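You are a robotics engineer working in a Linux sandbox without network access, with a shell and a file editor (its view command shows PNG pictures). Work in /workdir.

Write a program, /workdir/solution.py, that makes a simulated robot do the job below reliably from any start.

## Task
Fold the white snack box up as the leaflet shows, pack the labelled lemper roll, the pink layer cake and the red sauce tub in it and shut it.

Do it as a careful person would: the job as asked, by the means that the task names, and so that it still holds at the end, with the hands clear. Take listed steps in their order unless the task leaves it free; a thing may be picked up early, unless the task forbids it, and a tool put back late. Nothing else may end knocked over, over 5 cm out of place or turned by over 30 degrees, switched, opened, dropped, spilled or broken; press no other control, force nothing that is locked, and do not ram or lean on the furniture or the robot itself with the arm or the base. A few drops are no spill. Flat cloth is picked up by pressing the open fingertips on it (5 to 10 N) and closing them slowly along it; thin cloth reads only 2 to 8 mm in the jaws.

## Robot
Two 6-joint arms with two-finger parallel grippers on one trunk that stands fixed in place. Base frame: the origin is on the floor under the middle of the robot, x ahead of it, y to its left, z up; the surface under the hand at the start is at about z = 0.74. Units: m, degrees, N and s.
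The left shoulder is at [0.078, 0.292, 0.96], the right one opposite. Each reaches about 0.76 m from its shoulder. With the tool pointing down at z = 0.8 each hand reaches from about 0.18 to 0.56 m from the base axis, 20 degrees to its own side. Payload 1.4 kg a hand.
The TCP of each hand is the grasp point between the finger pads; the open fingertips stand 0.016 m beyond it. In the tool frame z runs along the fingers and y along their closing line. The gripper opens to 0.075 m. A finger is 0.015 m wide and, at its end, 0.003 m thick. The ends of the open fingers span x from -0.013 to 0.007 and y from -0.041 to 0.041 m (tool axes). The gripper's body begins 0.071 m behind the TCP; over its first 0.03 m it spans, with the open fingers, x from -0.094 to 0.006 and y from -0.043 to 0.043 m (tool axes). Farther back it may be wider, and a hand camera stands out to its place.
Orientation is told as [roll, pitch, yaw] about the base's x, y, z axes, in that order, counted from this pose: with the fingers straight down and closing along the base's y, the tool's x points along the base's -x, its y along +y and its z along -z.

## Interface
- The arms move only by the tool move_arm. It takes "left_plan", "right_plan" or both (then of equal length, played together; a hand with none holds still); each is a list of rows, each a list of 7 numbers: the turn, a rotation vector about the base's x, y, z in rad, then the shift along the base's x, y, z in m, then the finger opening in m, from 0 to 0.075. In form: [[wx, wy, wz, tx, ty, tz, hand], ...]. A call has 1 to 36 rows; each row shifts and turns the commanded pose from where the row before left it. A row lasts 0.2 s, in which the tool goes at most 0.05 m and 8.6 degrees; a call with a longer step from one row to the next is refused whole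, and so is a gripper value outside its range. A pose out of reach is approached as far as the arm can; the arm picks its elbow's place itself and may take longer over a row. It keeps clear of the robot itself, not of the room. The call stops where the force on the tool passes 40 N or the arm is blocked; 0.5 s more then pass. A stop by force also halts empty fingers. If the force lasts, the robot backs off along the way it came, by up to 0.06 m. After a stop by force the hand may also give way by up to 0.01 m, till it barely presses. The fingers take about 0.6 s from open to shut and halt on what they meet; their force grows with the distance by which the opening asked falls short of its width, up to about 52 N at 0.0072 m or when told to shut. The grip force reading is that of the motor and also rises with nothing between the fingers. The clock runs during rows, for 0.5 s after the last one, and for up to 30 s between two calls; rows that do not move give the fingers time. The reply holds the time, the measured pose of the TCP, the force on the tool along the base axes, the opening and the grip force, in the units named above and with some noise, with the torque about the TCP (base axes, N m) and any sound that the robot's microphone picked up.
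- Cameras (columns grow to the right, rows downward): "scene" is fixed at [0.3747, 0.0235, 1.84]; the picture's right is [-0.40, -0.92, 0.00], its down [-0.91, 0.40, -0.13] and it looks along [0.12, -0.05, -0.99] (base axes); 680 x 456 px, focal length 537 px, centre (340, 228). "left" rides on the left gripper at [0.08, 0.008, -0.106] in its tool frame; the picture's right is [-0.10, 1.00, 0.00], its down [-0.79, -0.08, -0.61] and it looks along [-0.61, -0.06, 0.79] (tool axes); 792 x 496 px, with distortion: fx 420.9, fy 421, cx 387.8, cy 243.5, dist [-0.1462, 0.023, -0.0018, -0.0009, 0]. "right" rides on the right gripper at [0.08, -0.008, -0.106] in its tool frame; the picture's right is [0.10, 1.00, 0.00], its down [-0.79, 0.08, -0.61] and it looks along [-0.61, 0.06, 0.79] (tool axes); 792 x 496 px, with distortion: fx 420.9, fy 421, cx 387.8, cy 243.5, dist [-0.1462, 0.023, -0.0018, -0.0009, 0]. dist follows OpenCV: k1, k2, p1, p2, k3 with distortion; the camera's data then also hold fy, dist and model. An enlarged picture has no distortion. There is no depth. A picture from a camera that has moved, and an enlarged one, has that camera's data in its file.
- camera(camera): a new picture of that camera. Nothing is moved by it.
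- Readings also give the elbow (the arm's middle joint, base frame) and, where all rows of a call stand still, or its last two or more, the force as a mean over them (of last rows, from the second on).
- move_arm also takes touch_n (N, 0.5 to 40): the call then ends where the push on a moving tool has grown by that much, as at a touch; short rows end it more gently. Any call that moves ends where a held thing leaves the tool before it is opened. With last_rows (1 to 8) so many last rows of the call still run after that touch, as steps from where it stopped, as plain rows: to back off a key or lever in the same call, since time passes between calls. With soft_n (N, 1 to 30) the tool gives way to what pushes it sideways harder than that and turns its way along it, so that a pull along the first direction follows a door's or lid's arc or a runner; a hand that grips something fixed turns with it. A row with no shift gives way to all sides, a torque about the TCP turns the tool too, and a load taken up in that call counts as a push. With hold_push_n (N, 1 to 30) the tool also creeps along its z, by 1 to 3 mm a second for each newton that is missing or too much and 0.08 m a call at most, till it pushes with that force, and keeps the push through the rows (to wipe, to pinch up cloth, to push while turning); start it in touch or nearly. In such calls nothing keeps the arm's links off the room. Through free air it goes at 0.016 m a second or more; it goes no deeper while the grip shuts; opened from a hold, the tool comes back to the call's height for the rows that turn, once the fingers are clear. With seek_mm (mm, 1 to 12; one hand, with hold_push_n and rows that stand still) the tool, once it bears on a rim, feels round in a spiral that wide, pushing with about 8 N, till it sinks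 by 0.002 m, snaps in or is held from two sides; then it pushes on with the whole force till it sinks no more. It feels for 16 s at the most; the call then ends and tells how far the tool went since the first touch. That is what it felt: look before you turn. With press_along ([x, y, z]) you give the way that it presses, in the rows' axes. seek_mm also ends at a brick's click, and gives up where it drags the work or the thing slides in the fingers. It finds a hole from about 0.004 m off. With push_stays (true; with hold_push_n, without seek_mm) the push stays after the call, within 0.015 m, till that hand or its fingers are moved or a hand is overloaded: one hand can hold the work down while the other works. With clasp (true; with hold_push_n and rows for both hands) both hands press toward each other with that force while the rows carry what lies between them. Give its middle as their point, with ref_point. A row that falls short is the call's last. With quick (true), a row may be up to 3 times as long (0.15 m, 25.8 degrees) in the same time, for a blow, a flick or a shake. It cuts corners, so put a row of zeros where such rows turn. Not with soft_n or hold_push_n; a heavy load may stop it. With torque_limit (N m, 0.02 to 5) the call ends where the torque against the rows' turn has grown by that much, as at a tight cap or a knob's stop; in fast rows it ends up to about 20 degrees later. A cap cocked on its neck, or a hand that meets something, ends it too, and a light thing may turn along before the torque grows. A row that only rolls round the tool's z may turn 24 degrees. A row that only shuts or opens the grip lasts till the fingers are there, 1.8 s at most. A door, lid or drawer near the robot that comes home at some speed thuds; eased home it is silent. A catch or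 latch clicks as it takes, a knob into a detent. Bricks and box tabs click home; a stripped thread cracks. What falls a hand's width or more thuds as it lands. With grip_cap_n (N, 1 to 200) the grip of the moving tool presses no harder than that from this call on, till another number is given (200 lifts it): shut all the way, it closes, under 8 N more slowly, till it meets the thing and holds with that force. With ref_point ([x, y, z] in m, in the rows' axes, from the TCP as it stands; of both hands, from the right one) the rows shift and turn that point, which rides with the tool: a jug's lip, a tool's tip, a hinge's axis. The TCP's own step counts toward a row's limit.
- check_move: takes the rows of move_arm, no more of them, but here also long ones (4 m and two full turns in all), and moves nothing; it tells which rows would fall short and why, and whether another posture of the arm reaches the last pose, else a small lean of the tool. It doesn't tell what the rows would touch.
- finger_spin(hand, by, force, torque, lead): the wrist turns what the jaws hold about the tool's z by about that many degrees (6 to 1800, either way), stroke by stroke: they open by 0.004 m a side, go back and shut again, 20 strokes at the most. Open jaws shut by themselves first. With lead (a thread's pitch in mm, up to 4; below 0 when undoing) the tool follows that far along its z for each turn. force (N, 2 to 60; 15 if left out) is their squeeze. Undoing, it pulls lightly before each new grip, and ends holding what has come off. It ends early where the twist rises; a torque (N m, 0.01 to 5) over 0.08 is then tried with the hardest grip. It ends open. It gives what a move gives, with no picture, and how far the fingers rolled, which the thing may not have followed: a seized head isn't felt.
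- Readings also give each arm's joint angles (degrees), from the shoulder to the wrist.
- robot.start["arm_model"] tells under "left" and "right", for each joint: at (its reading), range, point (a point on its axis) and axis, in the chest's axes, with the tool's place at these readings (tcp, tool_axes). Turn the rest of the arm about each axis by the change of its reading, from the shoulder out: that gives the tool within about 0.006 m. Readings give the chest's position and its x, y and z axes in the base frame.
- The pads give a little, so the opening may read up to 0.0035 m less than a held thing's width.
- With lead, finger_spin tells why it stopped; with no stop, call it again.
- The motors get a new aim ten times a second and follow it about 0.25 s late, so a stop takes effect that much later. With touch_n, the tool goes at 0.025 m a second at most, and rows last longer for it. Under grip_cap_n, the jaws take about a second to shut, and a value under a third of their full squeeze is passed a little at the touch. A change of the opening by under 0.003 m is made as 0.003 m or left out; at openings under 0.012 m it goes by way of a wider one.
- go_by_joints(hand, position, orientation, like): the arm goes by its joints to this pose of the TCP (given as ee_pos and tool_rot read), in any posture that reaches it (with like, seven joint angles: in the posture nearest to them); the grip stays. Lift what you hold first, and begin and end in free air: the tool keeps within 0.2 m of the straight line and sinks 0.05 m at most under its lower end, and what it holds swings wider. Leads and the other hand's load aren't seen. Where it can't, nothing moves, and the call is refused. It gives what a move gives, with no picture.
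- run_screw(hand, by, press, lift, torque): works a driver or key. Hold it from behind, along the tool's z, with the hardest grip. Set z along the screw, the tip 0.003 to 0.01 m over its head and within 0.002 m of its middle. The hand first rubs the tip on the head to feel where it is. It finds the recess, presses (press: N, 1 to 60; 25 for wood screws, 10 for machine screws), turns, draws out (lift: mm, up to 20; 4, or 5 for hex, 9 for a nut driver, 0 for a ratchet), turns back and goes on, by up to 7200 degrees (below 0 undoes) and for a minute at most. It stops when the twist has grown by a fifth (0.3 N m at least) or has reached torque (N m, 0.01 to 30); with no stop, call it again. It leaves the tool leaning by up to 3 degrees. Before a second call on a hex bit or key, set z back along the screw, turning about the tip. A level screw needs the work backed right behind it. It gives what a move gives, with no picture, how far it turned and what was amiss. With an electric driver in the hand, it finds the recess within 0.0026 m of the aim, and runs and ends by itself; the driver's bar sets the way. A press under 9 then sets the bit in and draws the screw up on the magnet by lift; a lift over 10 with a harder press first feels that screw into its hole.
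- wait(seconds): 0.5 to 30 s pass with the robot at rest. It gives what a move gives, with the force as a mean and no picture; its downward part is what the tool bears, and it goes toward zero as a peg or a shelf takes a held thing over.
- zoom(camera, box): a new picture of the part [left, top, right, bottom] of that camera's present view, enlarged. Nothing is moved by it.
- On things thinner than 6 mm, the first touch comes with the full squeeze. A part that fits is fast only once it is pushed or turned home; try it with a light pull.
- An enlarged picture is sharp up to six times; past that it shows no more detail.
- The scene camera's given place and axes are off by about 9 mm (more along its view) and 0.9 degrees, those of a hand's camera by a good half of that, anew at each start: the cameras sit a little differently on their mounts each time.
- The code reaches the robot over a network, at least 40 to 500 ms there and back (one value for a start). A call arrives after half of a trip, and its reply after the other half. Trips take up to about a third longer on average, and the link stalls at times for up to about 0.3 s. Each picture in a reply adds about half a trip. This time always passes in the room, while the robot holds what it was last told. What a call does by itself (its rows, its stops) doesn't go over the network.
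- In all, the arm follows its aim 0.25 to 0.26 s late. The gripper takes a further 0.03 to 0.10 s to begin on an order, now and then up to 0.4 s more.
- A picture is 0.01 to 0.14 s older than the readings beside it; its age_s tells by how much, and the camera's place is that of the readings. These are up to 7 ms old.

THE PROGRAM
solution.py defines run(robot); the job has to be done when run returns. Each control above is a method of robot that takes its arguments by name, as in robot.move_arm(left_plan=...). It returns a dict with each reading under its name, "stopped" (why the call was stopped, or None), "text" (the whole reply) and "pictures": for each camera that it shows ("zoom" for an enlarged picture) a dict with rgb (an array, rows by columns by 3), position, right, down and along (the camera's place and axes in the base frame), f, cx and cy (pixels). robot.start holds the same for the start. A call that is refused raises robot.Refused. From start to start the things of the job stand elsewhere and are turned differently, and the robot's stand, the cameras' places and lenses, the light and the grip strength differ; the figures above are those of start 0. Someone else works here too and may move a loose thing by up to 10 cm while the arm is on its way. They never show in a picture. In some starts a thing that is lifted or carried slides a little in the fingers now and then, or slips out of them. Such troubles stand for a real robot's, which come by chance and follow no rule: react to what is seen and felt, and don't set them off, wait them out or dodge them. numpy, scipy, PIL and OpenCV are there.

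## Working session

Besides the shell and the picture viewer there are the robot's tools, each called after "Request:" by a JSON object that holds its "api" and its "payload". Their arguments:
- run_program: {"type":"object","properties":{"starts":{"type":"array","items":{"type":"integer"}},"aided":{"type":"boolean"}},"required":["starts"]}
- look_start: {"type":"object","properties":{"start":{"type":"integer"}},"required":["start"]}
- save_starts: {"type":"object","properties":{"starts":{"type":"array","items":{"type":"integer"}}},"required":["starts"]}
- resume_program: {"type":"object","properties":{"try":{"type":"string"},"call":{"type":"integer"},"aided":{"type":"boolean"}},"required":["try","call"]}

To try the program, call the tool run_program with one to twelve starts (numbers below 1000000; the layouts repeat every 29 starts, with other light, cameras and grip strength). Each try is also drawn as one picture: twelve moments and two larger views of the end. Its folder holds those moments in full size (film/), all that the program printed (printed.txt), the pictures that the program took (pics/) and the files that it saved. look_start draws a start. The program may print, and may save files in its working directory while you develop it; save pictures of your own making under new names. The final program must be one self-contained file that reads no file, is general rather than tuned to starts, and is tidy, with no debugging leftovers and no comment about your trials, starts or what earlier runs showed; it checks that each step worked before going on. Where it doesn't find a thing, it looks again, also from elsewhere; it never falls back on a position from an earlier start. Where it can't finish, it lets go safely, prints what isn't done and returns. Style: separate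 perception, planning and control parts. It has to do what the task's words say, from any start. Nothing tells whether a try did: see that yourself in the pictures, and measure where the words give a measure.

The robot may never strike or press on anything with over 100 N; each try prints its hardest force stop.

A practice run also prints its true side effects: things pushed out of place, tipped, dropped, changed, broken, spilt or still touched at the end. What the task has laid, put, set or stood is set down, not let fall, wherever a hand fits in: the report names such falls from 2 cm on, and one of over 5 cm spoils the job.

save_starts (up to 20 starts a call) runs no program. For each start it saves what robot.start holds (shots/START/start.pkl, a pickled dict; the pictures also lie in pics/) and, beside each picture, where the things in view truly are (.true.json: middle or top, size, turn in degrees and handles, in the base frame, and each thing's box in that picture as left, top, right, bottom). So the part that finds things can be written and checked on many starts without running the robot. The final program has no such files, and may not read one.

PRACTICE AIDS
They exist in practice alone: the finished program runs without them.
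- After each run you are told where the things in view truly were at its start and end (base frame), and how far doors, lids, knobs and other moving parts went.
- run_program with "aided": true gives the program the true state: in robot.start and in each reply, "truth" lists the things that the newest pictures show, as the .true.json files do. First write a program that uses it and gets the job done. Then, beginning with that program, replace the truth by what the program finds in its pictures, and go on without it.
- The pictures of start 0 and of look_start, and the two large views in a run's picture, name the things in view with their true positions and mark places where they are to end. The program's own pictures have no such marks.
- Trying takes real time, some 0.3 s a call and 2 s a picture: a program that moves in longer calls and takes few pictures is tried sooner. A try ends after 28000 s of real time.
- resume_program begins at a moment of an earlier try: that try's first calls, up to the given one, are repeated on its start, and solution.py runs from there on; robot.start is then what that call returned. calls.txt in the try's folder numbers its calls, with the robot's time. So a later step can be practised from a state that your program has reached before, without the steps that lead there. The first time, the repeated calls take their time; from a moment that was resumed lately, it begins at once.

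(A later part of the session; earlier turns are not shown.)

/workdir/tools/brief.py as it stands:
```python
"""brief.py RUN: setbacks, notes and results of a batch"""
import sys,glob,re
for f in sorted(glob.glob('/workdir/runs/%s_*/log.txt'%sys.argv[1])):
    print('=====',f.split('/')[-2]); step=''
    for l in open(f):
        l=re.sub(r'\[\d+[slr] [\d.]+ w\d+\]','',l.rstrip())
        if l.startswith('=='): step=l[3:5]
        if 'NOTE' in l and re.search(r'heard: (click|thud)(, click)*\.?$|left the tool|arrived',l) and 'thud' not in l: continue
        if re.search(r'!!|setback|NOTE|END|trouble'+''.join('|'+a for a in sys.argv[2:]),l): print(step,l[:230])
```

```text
truly, parts that move: white snack box front wall turns from 90 (shut) to 0 (open) degrees: 0 at the start, -3.9 to 117.5 on the way, 89.2 at the end; white snack box left front ear turns from 90 (shut) to 0 (open) degrees: -0 at the start, -0 to 91.4 on the way, 89.5 at the end; white snack box right front ear turns from 90 (shut) to 0 (open) degrees: -0 at the start, -0.1 to 91.4 on the way, 89.5 at the end; white snack box left outer wall turns from 90 (shut) to 0 (open) degrees: 0 at the start, 0 to 90.4 on the way, 89.6 at the end; white snack box right outer wall turns from 90 (shut) to 0 (open) degrees: 0 at the start, -1.8 to 90 on the way, 89.6 at the end; white snack box left wall top turns from 90 (shut) to 0 (open) degrees: 0 at the start, 0 to 90.4 on the way, 87.8 at the end; white snack box right wall top turns from 90 (shut) to 0 (open) degrees: 0 at the start, 0 to 90.3 on the way, 87.9 at the end; white snack box back wall turns from 90 (shut) to 0 (open) degrees: -0 at the start, -0 to 138.8 on the way, 91.1 at the end
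ok | setbacks 0 | lid=91.1? flap=88.6

start 310: the program ran to its end; ended at 747 s after 394 calls; force stops 1, the hardest at 40 N; side effects: none; picture: runs/142_start310/film.png
truly, at the start (base frame, m): white snack box middle [0.429, -0.056, 0.741], turned -113.0 degrees; labelled lemper roll middle [0.552, 0.339, 0.757], turned 153.0 degrees; white snack box inside top [0.433, -0.057, 0.743], turned -113.0 degrees; pink layer cake middle [0.463, 0.274, 0.751], turned 41.0 degrees; red sauce tub middle [0.489, -0.52, 0.753], turned -9.0 degrees; white snack box right front ear middle [0.296, -0.132, 0.741], turned to -0.0 degrees (shut 90.0, open 0.0); white snack box right outer wall middle [0.378, -0.176, 0.741], turned to 0.0 degrees (shut 90.0, open 0.0); white snack box front wall middle [0.343, -0.019, 0.741], turned to 0.0 degrees (shut 90.0, open 0.0); white snack box right wall top middle [0.363, -0.209, 0.741], turned to 0.0 degrees (shut 90.0, open 0.0); white snack box right inner wall middle [0.35, -0.242, 0.741], turned to 0.0 degrees (shut 90.0, open 0.0); white snack box left front ear middle [0.392, 0.093, 0.741], turned to -0.0 degrees (shut 90.0, open 0.0); white snack box right back ear middle [0.466, -0.205, 0.741], turned to 0.0 degrees (shut 90.0, open 0.0); white snack box back wall middle [0.516, -0.093, 0.741], turned to -0.0 degrees (shut 90.0, open 0.0); white snack box left outer wall middle [0.48, 0.065, 0.741], turned to 0.0 degrees (shut 90.0, open 0.0); white snack box left wall top middle [0.494, 0.098, 0.741], turned to 0.0 degrees (shut 90.0, open 0.0); white snack box left inner wall middle [0.508, 0.13, 0.741], turned to 0.0 degrees (shut 90.0, open 0.0)
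truly, at the end (base frame, m): white snack box middle [0.428, 0.003, 0.741], turned -89.0 degrees; white snack box left wall top middle [0.426, 0.098, 0.807], turned to 88.0 degrees (shut 90.0, open 0.0); white snack box left front ear middle [0.391, 0.098, 0.773], turned to 89.5 degrees (shut 90.0, open 0.0); white snack box left outer wall middle [0.426, 0.102, 0.774], turned to 89.6 degrees (shut 90.0, open 0.0); white snack box right wall top middle [0.43, -0.092, 0.807], turned to 88.2 degrees (shut 90.0, open 0.0); white snack box right front ear middle [0.396, -0.093, 0.773], turned to 89.5 degrees (shut 90.0, open 0.0); white snack box left inner wall middle [0.426, 0.095, 0.775], turned to 91.3 degrees (shut 90.0, open 0.0); white snack box left lid wing middle [0.426, 0.09, 0.78], turned to 90.2 degrees (shut 90.0, open 0.0); white snack box right outer wall middle [0.43, -0.095, 0.774], turned to 89.6 degrees (shut 90.0, open 0.0); white snack box right inner wall middle [0.43, -0.088, 0.775], turned to 91.2 degrees (shut 90.0, open 0.0); white snack box right lid wing middle [0.43, -0.084, 0.78], turned to 90.0 degrees (shut 90.0, open 0.0); white snack box front wall middle [0.366, 0.002, 0.774], turned to 89.2 degrees (shut 90.0, open 0.0); white snack box tuck flap middle [0.369, 0.002, 0.773], turned to 88.6 degrees (shut 90.0, open 0.0); white snack box lid middle [0.428, 0.003, 0.804], turned to 91.0 degrees (shut 90.0, open 0.0)
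truly, parts that move: white snack box right front ear turns from 90 (shut) to 0 (open) degrees: -0 at the start, -0 to 91.6 on the way, 89.5 at the end; white snack box right outer wall turns from 90 (shut) to 0 (open) degrees: 0 at the start, 0 to 90.4 on the way, 89.6 at the end; white snack box front wall turns from 90 (shut) to 0 (open) degrees: 0 at the start, -3.1 to 117 on the way, 89.2 at the end; white snack box right wall top turns from 90 (shut) to 0 (open) degrees: 0 at the start, 0 to 90.3 on the way, 88.2 at the end; white snack box right inner wall turns from 90 (shut) to 0 (open) degrees: 0 at the start, 0 to 114.4 on the way, 91.2 at the end; white snack box left front ear turns from 90 (shut) to 0 (open) degrees: -0 at the start, -0 to 91.2 on the way, 89.5 at the end; white snack box right back ear turns from 90 (shut) to 0 (open) degrees: 0 at the start, -0.2 to 118.1 on the way, 89.5 at the end; white snack box back wall turns from 90 (shut) to 0 (open) degrees: -0 at the start, -0 to 138.6 on the way, 91.2 at the end
ok | setbacks 1 | lid=91.0? flap=88.6?
```

```bash
cd /workdir; python3 tools/brief.py 142 | grep -v '!!\|END ok' | cut -c1-150 | grep -v '^===== 142_start343' | awk '!/^ ?1 #[0-9]{3} setback: the layer cake is not in the fingers/' | head -70; echo; sed 's/\[[^]]*\]//g' runs/142_start343/log.txt | grep -v '^!!\|^Trying\|^$' | cut -c1-170 | sed -n 8,48p
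```

```text
===== 142_start294
1  #60 trouble open [30.7, 75.0]
1  #63 setback: the layer cake is not in the fingers box d(1,-10,1) |
9    NOTE 245 stopped in row 1 (left hand): the force on the tool passed its limit at 40 N (the readings are from after the stop); the commanded pose 
===== 142_start300
===== 142_start301
===== 142_start305
===== 142_start307
1  #51 setback: the layer cake is not where it was box d(-8,1,-1) |
11 #265 trouble open [55.4, 75.1]
11 #268 setback: the lemper roll is not in the fingers l(-167,-25,112)F(-0,-2,3)o55 box d(7,5,-1) |
===== 142_start308
===== 142_start310
9    NOTE 225 stopped in row 1 (left hand): the force on the tool passed its limit at 40 N (the readings are from after the stop); the commanded pose 
12 #272 trouble open [53.5, 74.9]
12 #275 setback: stopped in row 8 (left hand): the held thing left the tool; the commanded pose is now the measured one l(-243,-59,65)F(0,-0,-0)o54 bo
===== 142_start314
1  #63 setback: the layer cake is not in the fingers r(101,-224,190)F(-0,0,0)o75 box d(-12,7,2) |
1  #81 trouble open [74.6, 30.2]
1  #84 setback: the layer cake is not in the fingers r(184,-119,47)F(1,-0,-1)o30 box d(-12,7,2) |
8    NOTE 268 stopped in row 1 (left hand): the force on the tool passed its limit at 40 N (the readings are from after the stop); the commanded pose 
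===== 142_start316
1  #51 setback: the layer cake is not where it was box d(1,6,-1) |
===== 142_start322
1  #27 setback: the lemper roll is not where it was box d(-10,11,2) |
1  #65 trouble open [74.8, 30.5]
1  #68 setback: the layer cake is not in the fingers r(231,203,47)F(-0,0,-0)o30 box d(-9,11,2) |
1  #88 trouble open [74.8, 28.3]
1  #91 setback: the layer cake is not in the fingers r(240,201,48)F(-0,0,-0)o28 box d(-9,11,2) |
1  #109 trouble open [74.8, 28.3]
1  #112 setback: the layer cake is not in the fingers r(241,200,48)F(-0,0,-0)o28 box d(-9,11,2) |
1  #132 trouble open [74.8, 30.8]
1  #135 setback: the layer cake is not in the fingers r(240,200,47)F(0,-0,0)o31 box d(-9,11,2) |
8    NOTE 311 stopped in row 1 (right hand): the force on the tool passed its limit at 40 N (the readings are from after the stop); the commanded pose
===== 142_start323
1  #56 trouble open [30.7, 75.0]
1  #59 setback: the layer cake is not in the fingers box d(1,-9,1) |
1  #75 trouble open [30.4, 75.0]
1  #78 setback: the layer cake is not in the fingers box d(1,-9,1) |
9    NOTE 282 stopped in row 1 (left hand): the force on the tool passed its limit at 40 N (the readings are from after the stop); the commanded pose 
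12 #343 trouble open [59.4, 75.0]
12 #346 setback: stopped in row 11 (left hand): the held thing left the tool; the commanded pose is now the measured one l(-200,-34,66)F(-0,0,0)o53 r(
1  #61 trouble open [55.9, 74.9]
1  #64 setback: the layer cake is not in the fingers r(98,-228,188)F(-0,0,2)o75 box d(-13,4,1) |
1  #81 trouble open [54.0, 74.9]
1  #84 setback: the layer cake is not in the fingers r(98,-227,188)F(-0,0,1)o75 box d(-13,4,1) |
1  #103 trouble open [74.9, 31.2]
1  #106 setback: the layer cake is not in the fingers r(217,-131,48)F(-0,-0,-0)o31 box d(-13,4,1) |
1  #123 trouble open [54.0, 74.9]
1  #126 setback: the layer cake is not in the fingers r(98,-224,190)F(0,-0,0)o75 box d(-13,4,1) |
1  #143 trouble open [55.9, 74.9]
1  #146 setback: the layer cake is not in the fingers r(98,-225,190)F(0,-0,0)o75 box d(-13,4,1) |
1  #191 trouble open [54.0, 74.9]
1  #194 setback: the layer cake is not in the fingers r(98,-226,190)F(-0,-0,0)o75 box d(-13,4,1) |
1  #212 trouble open [74.9, 31.2]
1  #215 setback: the layer cake is not in the fingers r(176,-104,49)F(2,0,-2)o31 box d(-13,4,1) |
1  #233 trouble open [74.9, 30.8]
1  #236 setback: the layer cake is not in the fingers r(175,-103,46)F(1,-0,-1)o31 box d(-13,4,1) |
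1  #253 trouble open [54.3, 74.9]
1  #256 setback: the layer cake is not in the fingers r(100,-226,189)F(-0,0,1)o75 box d(-13,4,1) |
1  #273 trouble open [54.0, 74.9]
1  #276 setback: the layer cake is not in the fingers r(99,-227,189)F(-0,0,1)o75 box d(-13,4,1) |
1  #322 trouble open [54.0, 74.9]
1  #325 setback: the layer cake is not in the fingers r(98,-227,189)F(-0,0,0)o75 box d(-13,4,1) |
1  #342 trouble open [54.0, 74.9]
1  #345 setback: the layer cake is not in the fingers r(98,-227,189)F(-0,0,1)o75 box d(-13,4,1) |
1  #362 trouble open [55.9, 74.9]
1  #365 setback: the layer cake is not in the fingers r(98,-227,189)F(-0,0,1)o75 box d(-13,4,1) |
1  #382 trouble open [55.9, 74.9]
1  #385 setback: the layer cake is not in the fingers r(98,-227,189)F(-0,0,1)o75 box d(-13,4,1) |

#29 seen 0.70 roll at  err(7,-17,0) z0 tilt0 open 
  NOTE 32 stopped in row 9 (left hand): the held thing left the tool; the commanded pose is now the measured one
#33 gripped roll at  err(6,-18,-1) z0 tilt0 open 
#34 has force 2.3 share 0.36 open 
#36 has force 1.3 share 0.40 roll at  err(-43,-214,-5) z13 tilt0 open 
#38 set down roll at  err(-43,-214,-5) z0 tilt0 open 
#46 snacks  roll at  err(-2,-14,-10) z0 tilt0 open 
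#49 snacks  cake at  err(6,-20,-1) z0 tilt0 open 
#51 seen 0.71 open 
#53 seen 0.62 cake at  err(-1,-22,-2) z0 tilt0 open 
#56 gripped cake at  err(1,-23,1) z0 tilt0 open 
#57 has force 0.0 share 0.32 open 
#60 has force 0.0 share 0.00 open 
#61 trouble open 
#63 has force 0.0 share 0.00 open 
#64 setback: the layer cake is not in the fingers r(98,-228,188)F(-0,0,2)o75 box d(-13,4,1) | 
#69 snacks  cake at  err(5,-21,-2) z0 tilt0 open 
#71 seen 0.72 open 
#73 seen 0.66 cake at  err(4,-24,-2) z0 tilt0 open 
#76 gripped cake at  err(3,-24,-3) z0 tilt0 open 
#77 has force 0.1 share 0.32 open 
#80 has force 0.2 share 0.00 open 
#81 trouble open 
#83 has force 0.0 share 0.00 open 
#84 setback: the layer cake is not in the fingers r(98,-227,188)F(-0,0,1)o75 box d(-13,4,1) | 
#89 snacks  cake at  err(6,-21,-2) z0 tilt0 open 
#92 seen 0.59 open 
#94 seen 0.50 cake at  err(-3,-20,-3) z0 tilt0 open 
#97 gripped cake at  err(-10,-21,-2) z0 tilt0 open 
#98 has force 0.1 share 0.24 open 
#102 has force 0.1 share 0.00 cake at  err(-11,-23,-2) z0 tilt0 open 
#103 trouble open 
#105 has force 0.0 share 0.00 open 
#106 setback: the layer cake is not in the fingers r(217,-131,48)F(-0,-0,-0)o31 box d(-13,4,1) | 
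#111 snacks  cake at  err(4,-21,-2) z0 tilt0 open 
#113 seen 0.70 open 
#115 seen 0.63 cake at  err(3,-21,-0) z0 tilt0 open 
#118 gripped cake at  err(4,-23,-3) z0 tilt0 open 
#119 has force 0.0 share 0.24 open 
#122 has force 0.0 share 0.00 open 
#123 trouble open 
```

```bash
cd /workdir && for s in 322 294 323 314; do echo == $s; sed 's/\[[0-9]*[slr] [^]]*\]//g' runs/142_start$s/log.txt | sed -n '/^== 1 /,/^== 2 /p' | grep 'gripped\|has force\|set down' | sed 's/ tilt0//; s/roll at.*open/open/' | cut -c1-100 | sed -n 4,22p; done; echo == 343;  grep 'gripped' runs/142_start343/log.txt | cut -c1-100 | head -30
```

```text
== 322
#45 set down open [53.8, 75.0]
#60 gripped cake at [227 193] err(-14,-3,-17) z0 open [74.8, 30.5]
#61 has force 1.0 share 0.38 open [74.8, 30.5]
#64 has force 0.0 share 0.00 cake at [227 192] err(-14,-2,-15) z0 open [74.8, 30.5]
#67 has force 0.1 share 0.00 open [74.8, 30.5]
#80 gripped cake at [222 190] err(-14,0,5) z0 open [74.8, 32.5]
#81 has force 4.3 share 0.27 open [74.8, 32.5]
#83 has force 0.1 share 0.30 cake at [230 187] err(-22,3,8) z0 open [74.8, 28.6]
#87 has force 0.1 share 0.00 open [74.8, 28.3]
#90 has force 0.0 share 0.00 open [74.8, 28.3]
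#104 gripped cake at [230 190] err(-16,-6,-4) z0 tilt1 open [74.8, 32.8]
#105 has force 3.9 share 0.29 cake at [230 190] err(-16,-6,-4) z1 tilt1 open [74.8, 32.8]
#108 has force 0.1 share 0.00 cake at [234 182] err(-20,2,2) z0 open [74.8, 28.3]
#111 has force 0.1 share 0.00 open [74.8, 28.3]
#124 gripped cake at [234 184] err(-17,-5,-5) z0 tilt1 open [74.8, 32.2]
#125 has force 2.4 share 0.30 cake at [234 184] err(-17,-5,-5) z1 tilt1 open [74.8, 32.2]
#127 has force 0.1 share 0.23 cake at [244 168] err(-27,11,-10) z0 open [74.8, 30.8]
#131 has force 0.0 share 0.00 open [74.8, 30.8]
#134 has force 0.1 share 0.00 open [74.8, 30.8]
== 294
#42 set down open [53.5, 75.0]
#56 gripped cake at [650 199] err(11,-15,-2) z0 open [31.5, 75.0]
#57 has force 5.2 share 0.46 open [31.5, 75.0]
#59 has force 0.1 share 0.00 cake at [649 199] err(12,-15,-2) z0 open [30.7, 75.0]
#62 has force 0.0 share 0.00 open [30.7, 75.0]
#75 gripped cake at [649 198] err(10,-15,-2) z0 open [31.9, 75.0]
#76 has force 1.1 share 0.30 open [31.9, 75.0]
#78 has force 2.5 share 0.31 cake at [555 439] err(104,-256,22) z43 tilt1 open [29.3, 75.0]
#80 set down cake at [556 440] err(103,-257,22) z0 open [29.3, 75.0]
== 323
#38 set down open [53.8, 75.0]
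#52 gripped cake at [650 199] err(10,-15,-2) z0 open [31.6, 75.0]
#53 has force 4.6 share 0.50 open [31.6, 75.0]
#55 has force 0.0 share 0.00 cake at [647 200] err(13,-16,0) z0 open [30.7, 75.0]
#58 has force 0.0 share 0.00 open [30.7, 75.0]
#71 gripped cake at [647 199] err(13,-15,-1) z0 tilt1 open [31.4, 75.0]
#72 has force 2.9 share 0.46 open [31.4, 75.0]
#74 has force 0.0 share 0.02 cake at [624 225] err(36,-41,8) z0 open [30.4, 75.0]
#77 has force 0.1 share 0.01 open [30.4, 75.0]
#90 gripped cake at [619 230] err(23,-20,-1) z4 open [56.6, 75.0]
#91 has force 1.8 share 0.46 open [56.6, 75.0]
#93 has force 2.1 share 0.22 cake at [468 267] err(174,-57,-1) z8 tilt2 open [55.0, 75.0]
#95 has force 2.3 share 0.34 cake at [365 295] err(277,-85,-2) z26 tilt6 open [55.0, 75.0]
#97 set down cake at [360 296] err(282,-86,-2) z13 tilt5 open [55.0, 75.0]
== 314
#47 set down open [53.8, 74.9]
#61 gripped cake at [686  30] err(4,-19,-4) z0 open [55.7, 74.9]
#62 has force 0.0 share 0.26 open [55.7, 74.9]
#76 gripped cake at [688  41] err(-9,-28,3) z0 open [74.6, 34.3]
#77 has force 1.4 share 0.20 open [74.6, 34.3]
#80 has force 0.0 share 0.00 cake at [630 -13] err(49,26,0) z2 tilt5 open [74.6, 30.2]
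#83 has force 0.0 share 0.00 open [74.6, 30.2]
#96 gripped cake at [627 -15] err(5,-18,0) z2 tilt6 open [56.2, 74.9]
#97 has force 1.7 share 0.45 open [56.2, 74.9]
#99 has force 1.8 share 0.43 cake at [577  39] err(55,-72,-13) z11 tilt2 open [55.2, 74.9]
#101 has force 1.2 share 0.48 cake at [360 377] err(272,-410,56) z41 tilt5 open [55.2, 74.9]
#103 set down cake at [359 378] err(273,-411,56) z10 tilt4 open [55.2, 74.9]
== 343
#33 gripped roll at [509 156] err(6,-18,-1) z0 tilt0 open [54.7, 74.9]
#56 gripped cake at [687  35] err(1,-23,1) z0 tilt0 open [52.8, 74.9]
#76 gripped cake at [687  35] err(3,-24,-3) z0 tilt0 open [54.0, 74.9]
#97 gripped cake at [689  37] err(-10,-21,-2) z0 tilt0 open [74.9, 33.1]
#118 gripped cake at [690  39] err(4,-23,-3) z0 tilt0 open [54.0, 74.9]
#138 gripped cake at [690  39] err(4,-23,-0) z0 tilt0 open [55.9, 74.9]
#163 gripped roll at [558 352] err(13,-20,-2) z1 tilt0 open [55.1, 74.9]
#186 gripped cake at [690  39] err(4,-23,-3) z0 tilt0 open [54.0, 74.9]
#207 gripped cake at [690  39] err(-6,-25,-4) z0 tilt0 open [74.9, 31.5]
#227 gripped cake at [691  39] err(-7,-19,-5) z0 tilt0 open [74.9, 32.7]
#248 gripped cake at [693  42] err(5,-24,-2) z0 tilt0 open [54.3, 74.9]
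#268 gripped cake at [693  42] err(4,-24,-2) z0 tilt0 open [54.0, 74.9]
#293 gripped roll at [558 354] err(12,-21,-1) z0 tilt0 open [54.7, 74.9]
#317 gripped cake at [693  43] err(4,-24,-0) z0 tilt0 open [54.0, 74.9]
#337 gripped cake at [693  43] err(4,-24,-0) z0 tilt0 open [54.0, 74.9]
#357 gripped cake at [693  43] err(2,-24,-3) z0 tilt0 open [55.9, 74.9]
#377 gripped cake at [693  43] err(3,-23,-2) z0 tilt0 open [55.9, 74.9]
#397 gripped cake at [694  43] err(2,-23,1) z0 tilt0 open [55.9, 74.9]
#424 gripped cake at [694  43] err(3,-23,-0) z0 tilt0 open [54.0, 74.9]
#457 gripped cake at [694  43] err(3,-24,-0) z0 tilt0 open [54.0, 74.9]
#477 gripped cake at [694  43] err(2,-22,-1) z0 tilt0 open [54.0, 74.9]
#497 gripped cake at [694  43] err(4,-23,-0) z0 tilt0 open [54.0, 74.9]
#524 gripped cake at [694  43] err(3,-22,-0) z0 tilt0 open [54.0, 74.9]
#544 gripped cake at [694  43] err(4,-23,-2) z0 tilt0 open [54.0, 74.9]
#564 gripped cake at [695  43] err(2,-21,-0) z0 tilt0 open [54.0, 74.9]
#584 gripped cake at [695  43] err(5,-22,-2) z0 tilt0 open [54.0, 74.9]
#604 gripped cake at [695  43] err(3,-23,-2) z0 tilt0 open [54.3, 74.9]
```

```bash
cd /workdir && ls runs/142_start343/pics | sed -n 1,400p | tr '\n' ' ' | cut -c1-900; echo; sed -n 50,60p runs/142_start343/calls.txt; sed -n '/^class Aim/,/^def gap/p' src/d_plan.py; grep -n "JOINT_RANGE\b.*=\|^def joint_margin\|^def inverse" -A7 src/b_model.py src/a_math.py | cut -c1-170 | head -60
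```

```text
000_left.json 000_left.png 000_right.json 000_right.png 000_scene.json 000_scene.png 002_scene.json 002_scene.png 003_zoom.json 003_zoom.png 007_left.json 007_left.png 009_left.json 009_left.png 012_left.json 012_left.png 017_right.json 017_right.png 019_right.json 019_right.png 022_right.json 022_right.png 024_left.json 024_left.png 025_right.json 025_right.png 026_zoom.json 026_zoom.png 027_scene.json 027_scene.png 028_zoom.json 028_zoom.png 029_zoom.json 029_zoom.png 031_left.json 031_left.png 034_left.json 034_left.png 040_left.json 040_left.png 042_left.json 042_left.png 050_zoom.json 050_zoom.png 051_zoom.json 051_zoom.png 052_zoom.json 052_zoom.png 053_zoom.json 053_zoom.png 054_left.json 054_left.png 055_scene.json 055_scene.png 056_zoom.json 056_zoom.png 057_zoom.json 057_zoom.png 060_left.json 060_left.png 062_left.json 062_left.png 067_left.json 067_left.png 068_left.json 068_

50 59.8 s move_arm
51 59.9 s camera
52 61.3 s move_arm
53 61.4 s camera
54 63.1 s move_arm
55 63.9 s move_arm
56 67.4 s move_arm
57 67.4 s camera
58 67.7 s camera
59 72.9 s move_arm
60 72.9 s camera
class Aim:
    """A pose for a hand: the tool point `offset` lies at `point` and pushes with `force` and `moment`."""

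    def __init__(self, point, axes, opening, offset=TIP, force=0 * Z, moment=0 * Z):
        self.point, self.axes, self.opening = point, axes, opening
        self.offset, self.force, self.moment = offset, force, moment

    def but(self, **changes):
        return Aim(**{**vars(self), **changes})

    def shifted(self, shift):
        return self.but(point=self.point + shift)

    def turned(self, centre, axis, degrees):
        R = turn(axis, degrees)
        return self.but(point=centre + R @ (self.point - centre), axes=R @ self.axes)

    def relaxed(self):
        return self.but(force=0 * Z, moment=0 * Z)

    def withdrawn(self, distance):
        return self.relaxed().shifted(-distance * self.axes[:, 2])

    def towards(self, other, share):
        mixed = {k: v + share * (vars(other)[k] - v) for k, v in vars(self).items()}
        return Aim(**{**mixed, 'axes': exp_rot(share * log_rot(other.axes @ self.axes.T)) @ self.axes})

    def joints(self, hand):
        return inverse(hand, self.point - self.axes @ self.offset, self.axes)

    def torques(self, hand, q):
        return jacobian(hand, q).T @ np.r_[self.force, self.moment + np.cross(self.axes @ self.offset, self.force)]

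    def command(self, hand, q):
        """The joint angles to ask for, so that the soft joints stand at q and give the force."""
        if not (self.force.any() or self.moment.any()):
            return q
        return q + self.torques(hand, q) * (1 / JOINT_STIFFNESS + JOINT_GIVE)


def aim_of(hand, q, opening):
    p, R = forward(hand, q)
    return Aim(p + R @ TIP, R, opening)


def pad(opening, side):
    """The end of one finger's pad in the tool frame; side is the sign of that finger's y."""
    return TIP + Y * side * opening / 2


def pointing(heading, lean):
    """The direction that is `lean` degrees from straight down toward a level heading."""
    return unit(heading) * sind(lean) - Z * cosd(lean)


def reach_margin(hand, aims):
    """The least joint margin over some aims and over the commands that their forces take."""
    margins = []
    for aim in aims:
        q = aim.joints(hand)
        margins += [joint_margin(q)] + ([] if q is None else [joint_margin(aim.command(hand, q))])
    return min(margins)


def drawn_in(hand, aim):
    """An aim and its stand-ins ever nearer to the shoulder, for a pose at the end of the arm's reach."""
    return (aim.shifted(-back * outward(hand, aim.point)) for back in np.arange(0, 0.025, 0.003))


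def trunk_margin(hand, q, opening):
    """How far the hand and wrist stay ahead of the space that the robot keeps for its own trunk."""
    corners = np.vstack(robot_pieces(hand, q, opening)[:-2])
    return np.min(corners[corners[:, 2] < 1.03, 0], initial=1.0) - 0.18


def feasible(hand, aims, obstacles=None, clearance=0.003):
    if reach_margin(hand, aims) < 5:
        return False
    poses = [(aim, aim.joints(hand)) for aim in aims]
    return (all(trunk_margin(hand, aim.command(hand, q), aim.opening) > 0.015 for aim, q in poses) and
            (obstacles is None
             or all(room(hand, q, aim.opening, obstacles, clearance) >= clearance for aim, q in poses)))


def gap(pieces, points, beyond=0.06):
src/a_math.py:105:JOINT_RANGE = np.radians([[-148, 173], [-88, 118], [22, 175], [-88, 88], [2, 178], [-118, 118]])
src/a_math.py-106-JOINT_STIFFNESS = vec(80, 80, 80, 10, 10, 10)
src/a_math.py-107-JOINT_GIVE = vec(0.0005, 0.0005, 0.0023, 0.009, 0.012, 0.005)
src/a_math.py-108-SHOULDER = {hand: vec(0.06, 0.3 * SIDE[hand], 0.96) for hand in HANDS}
src/a_math.py-109-
src/a_math.py-110-
src/a_math.py-111-def arm_links(hand, q):
src/a_math.py-112-    """TCP, tool axes, and a point on and the direction of each joint's axis."""
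--
src/a_math.py:136:def inverse(hand, p, R):
src/a_math.py-137-    s = SIDE[hand]
src/a_math.py-138-    w = p - R @ WRIST_TO_TCP - SHOULDER[hand]
src/a_math.py-139-    yaw = np.arctan2(w[1], w[0])
src/a_math.py-140-    M = rot_z(-yaw) @ R
src/a_math.py-141-    swing = -np.arcsin(np.clip(M[1, 2], -1, 1))
src/a_math.py-142-    pitch = np.arctan2(M[0, 2], M[2, 2])
src/a_math.py-143-    if pitch < -1.0:
--
src/a_math.py:158:def joint_margin(q):
src/a_math.py-159-    """Degrees left to the nearest joint limit; below zero out of reach."""
src/a_math.py-160-    if q is None:
src/a_math.py-161-        return -99.0
src/a_math.py-162-    return np.degrees(min((q - JOINT_RANGE[:, 0]).min(), (JOINT_RANGE[:, 1] - q).min()))
```

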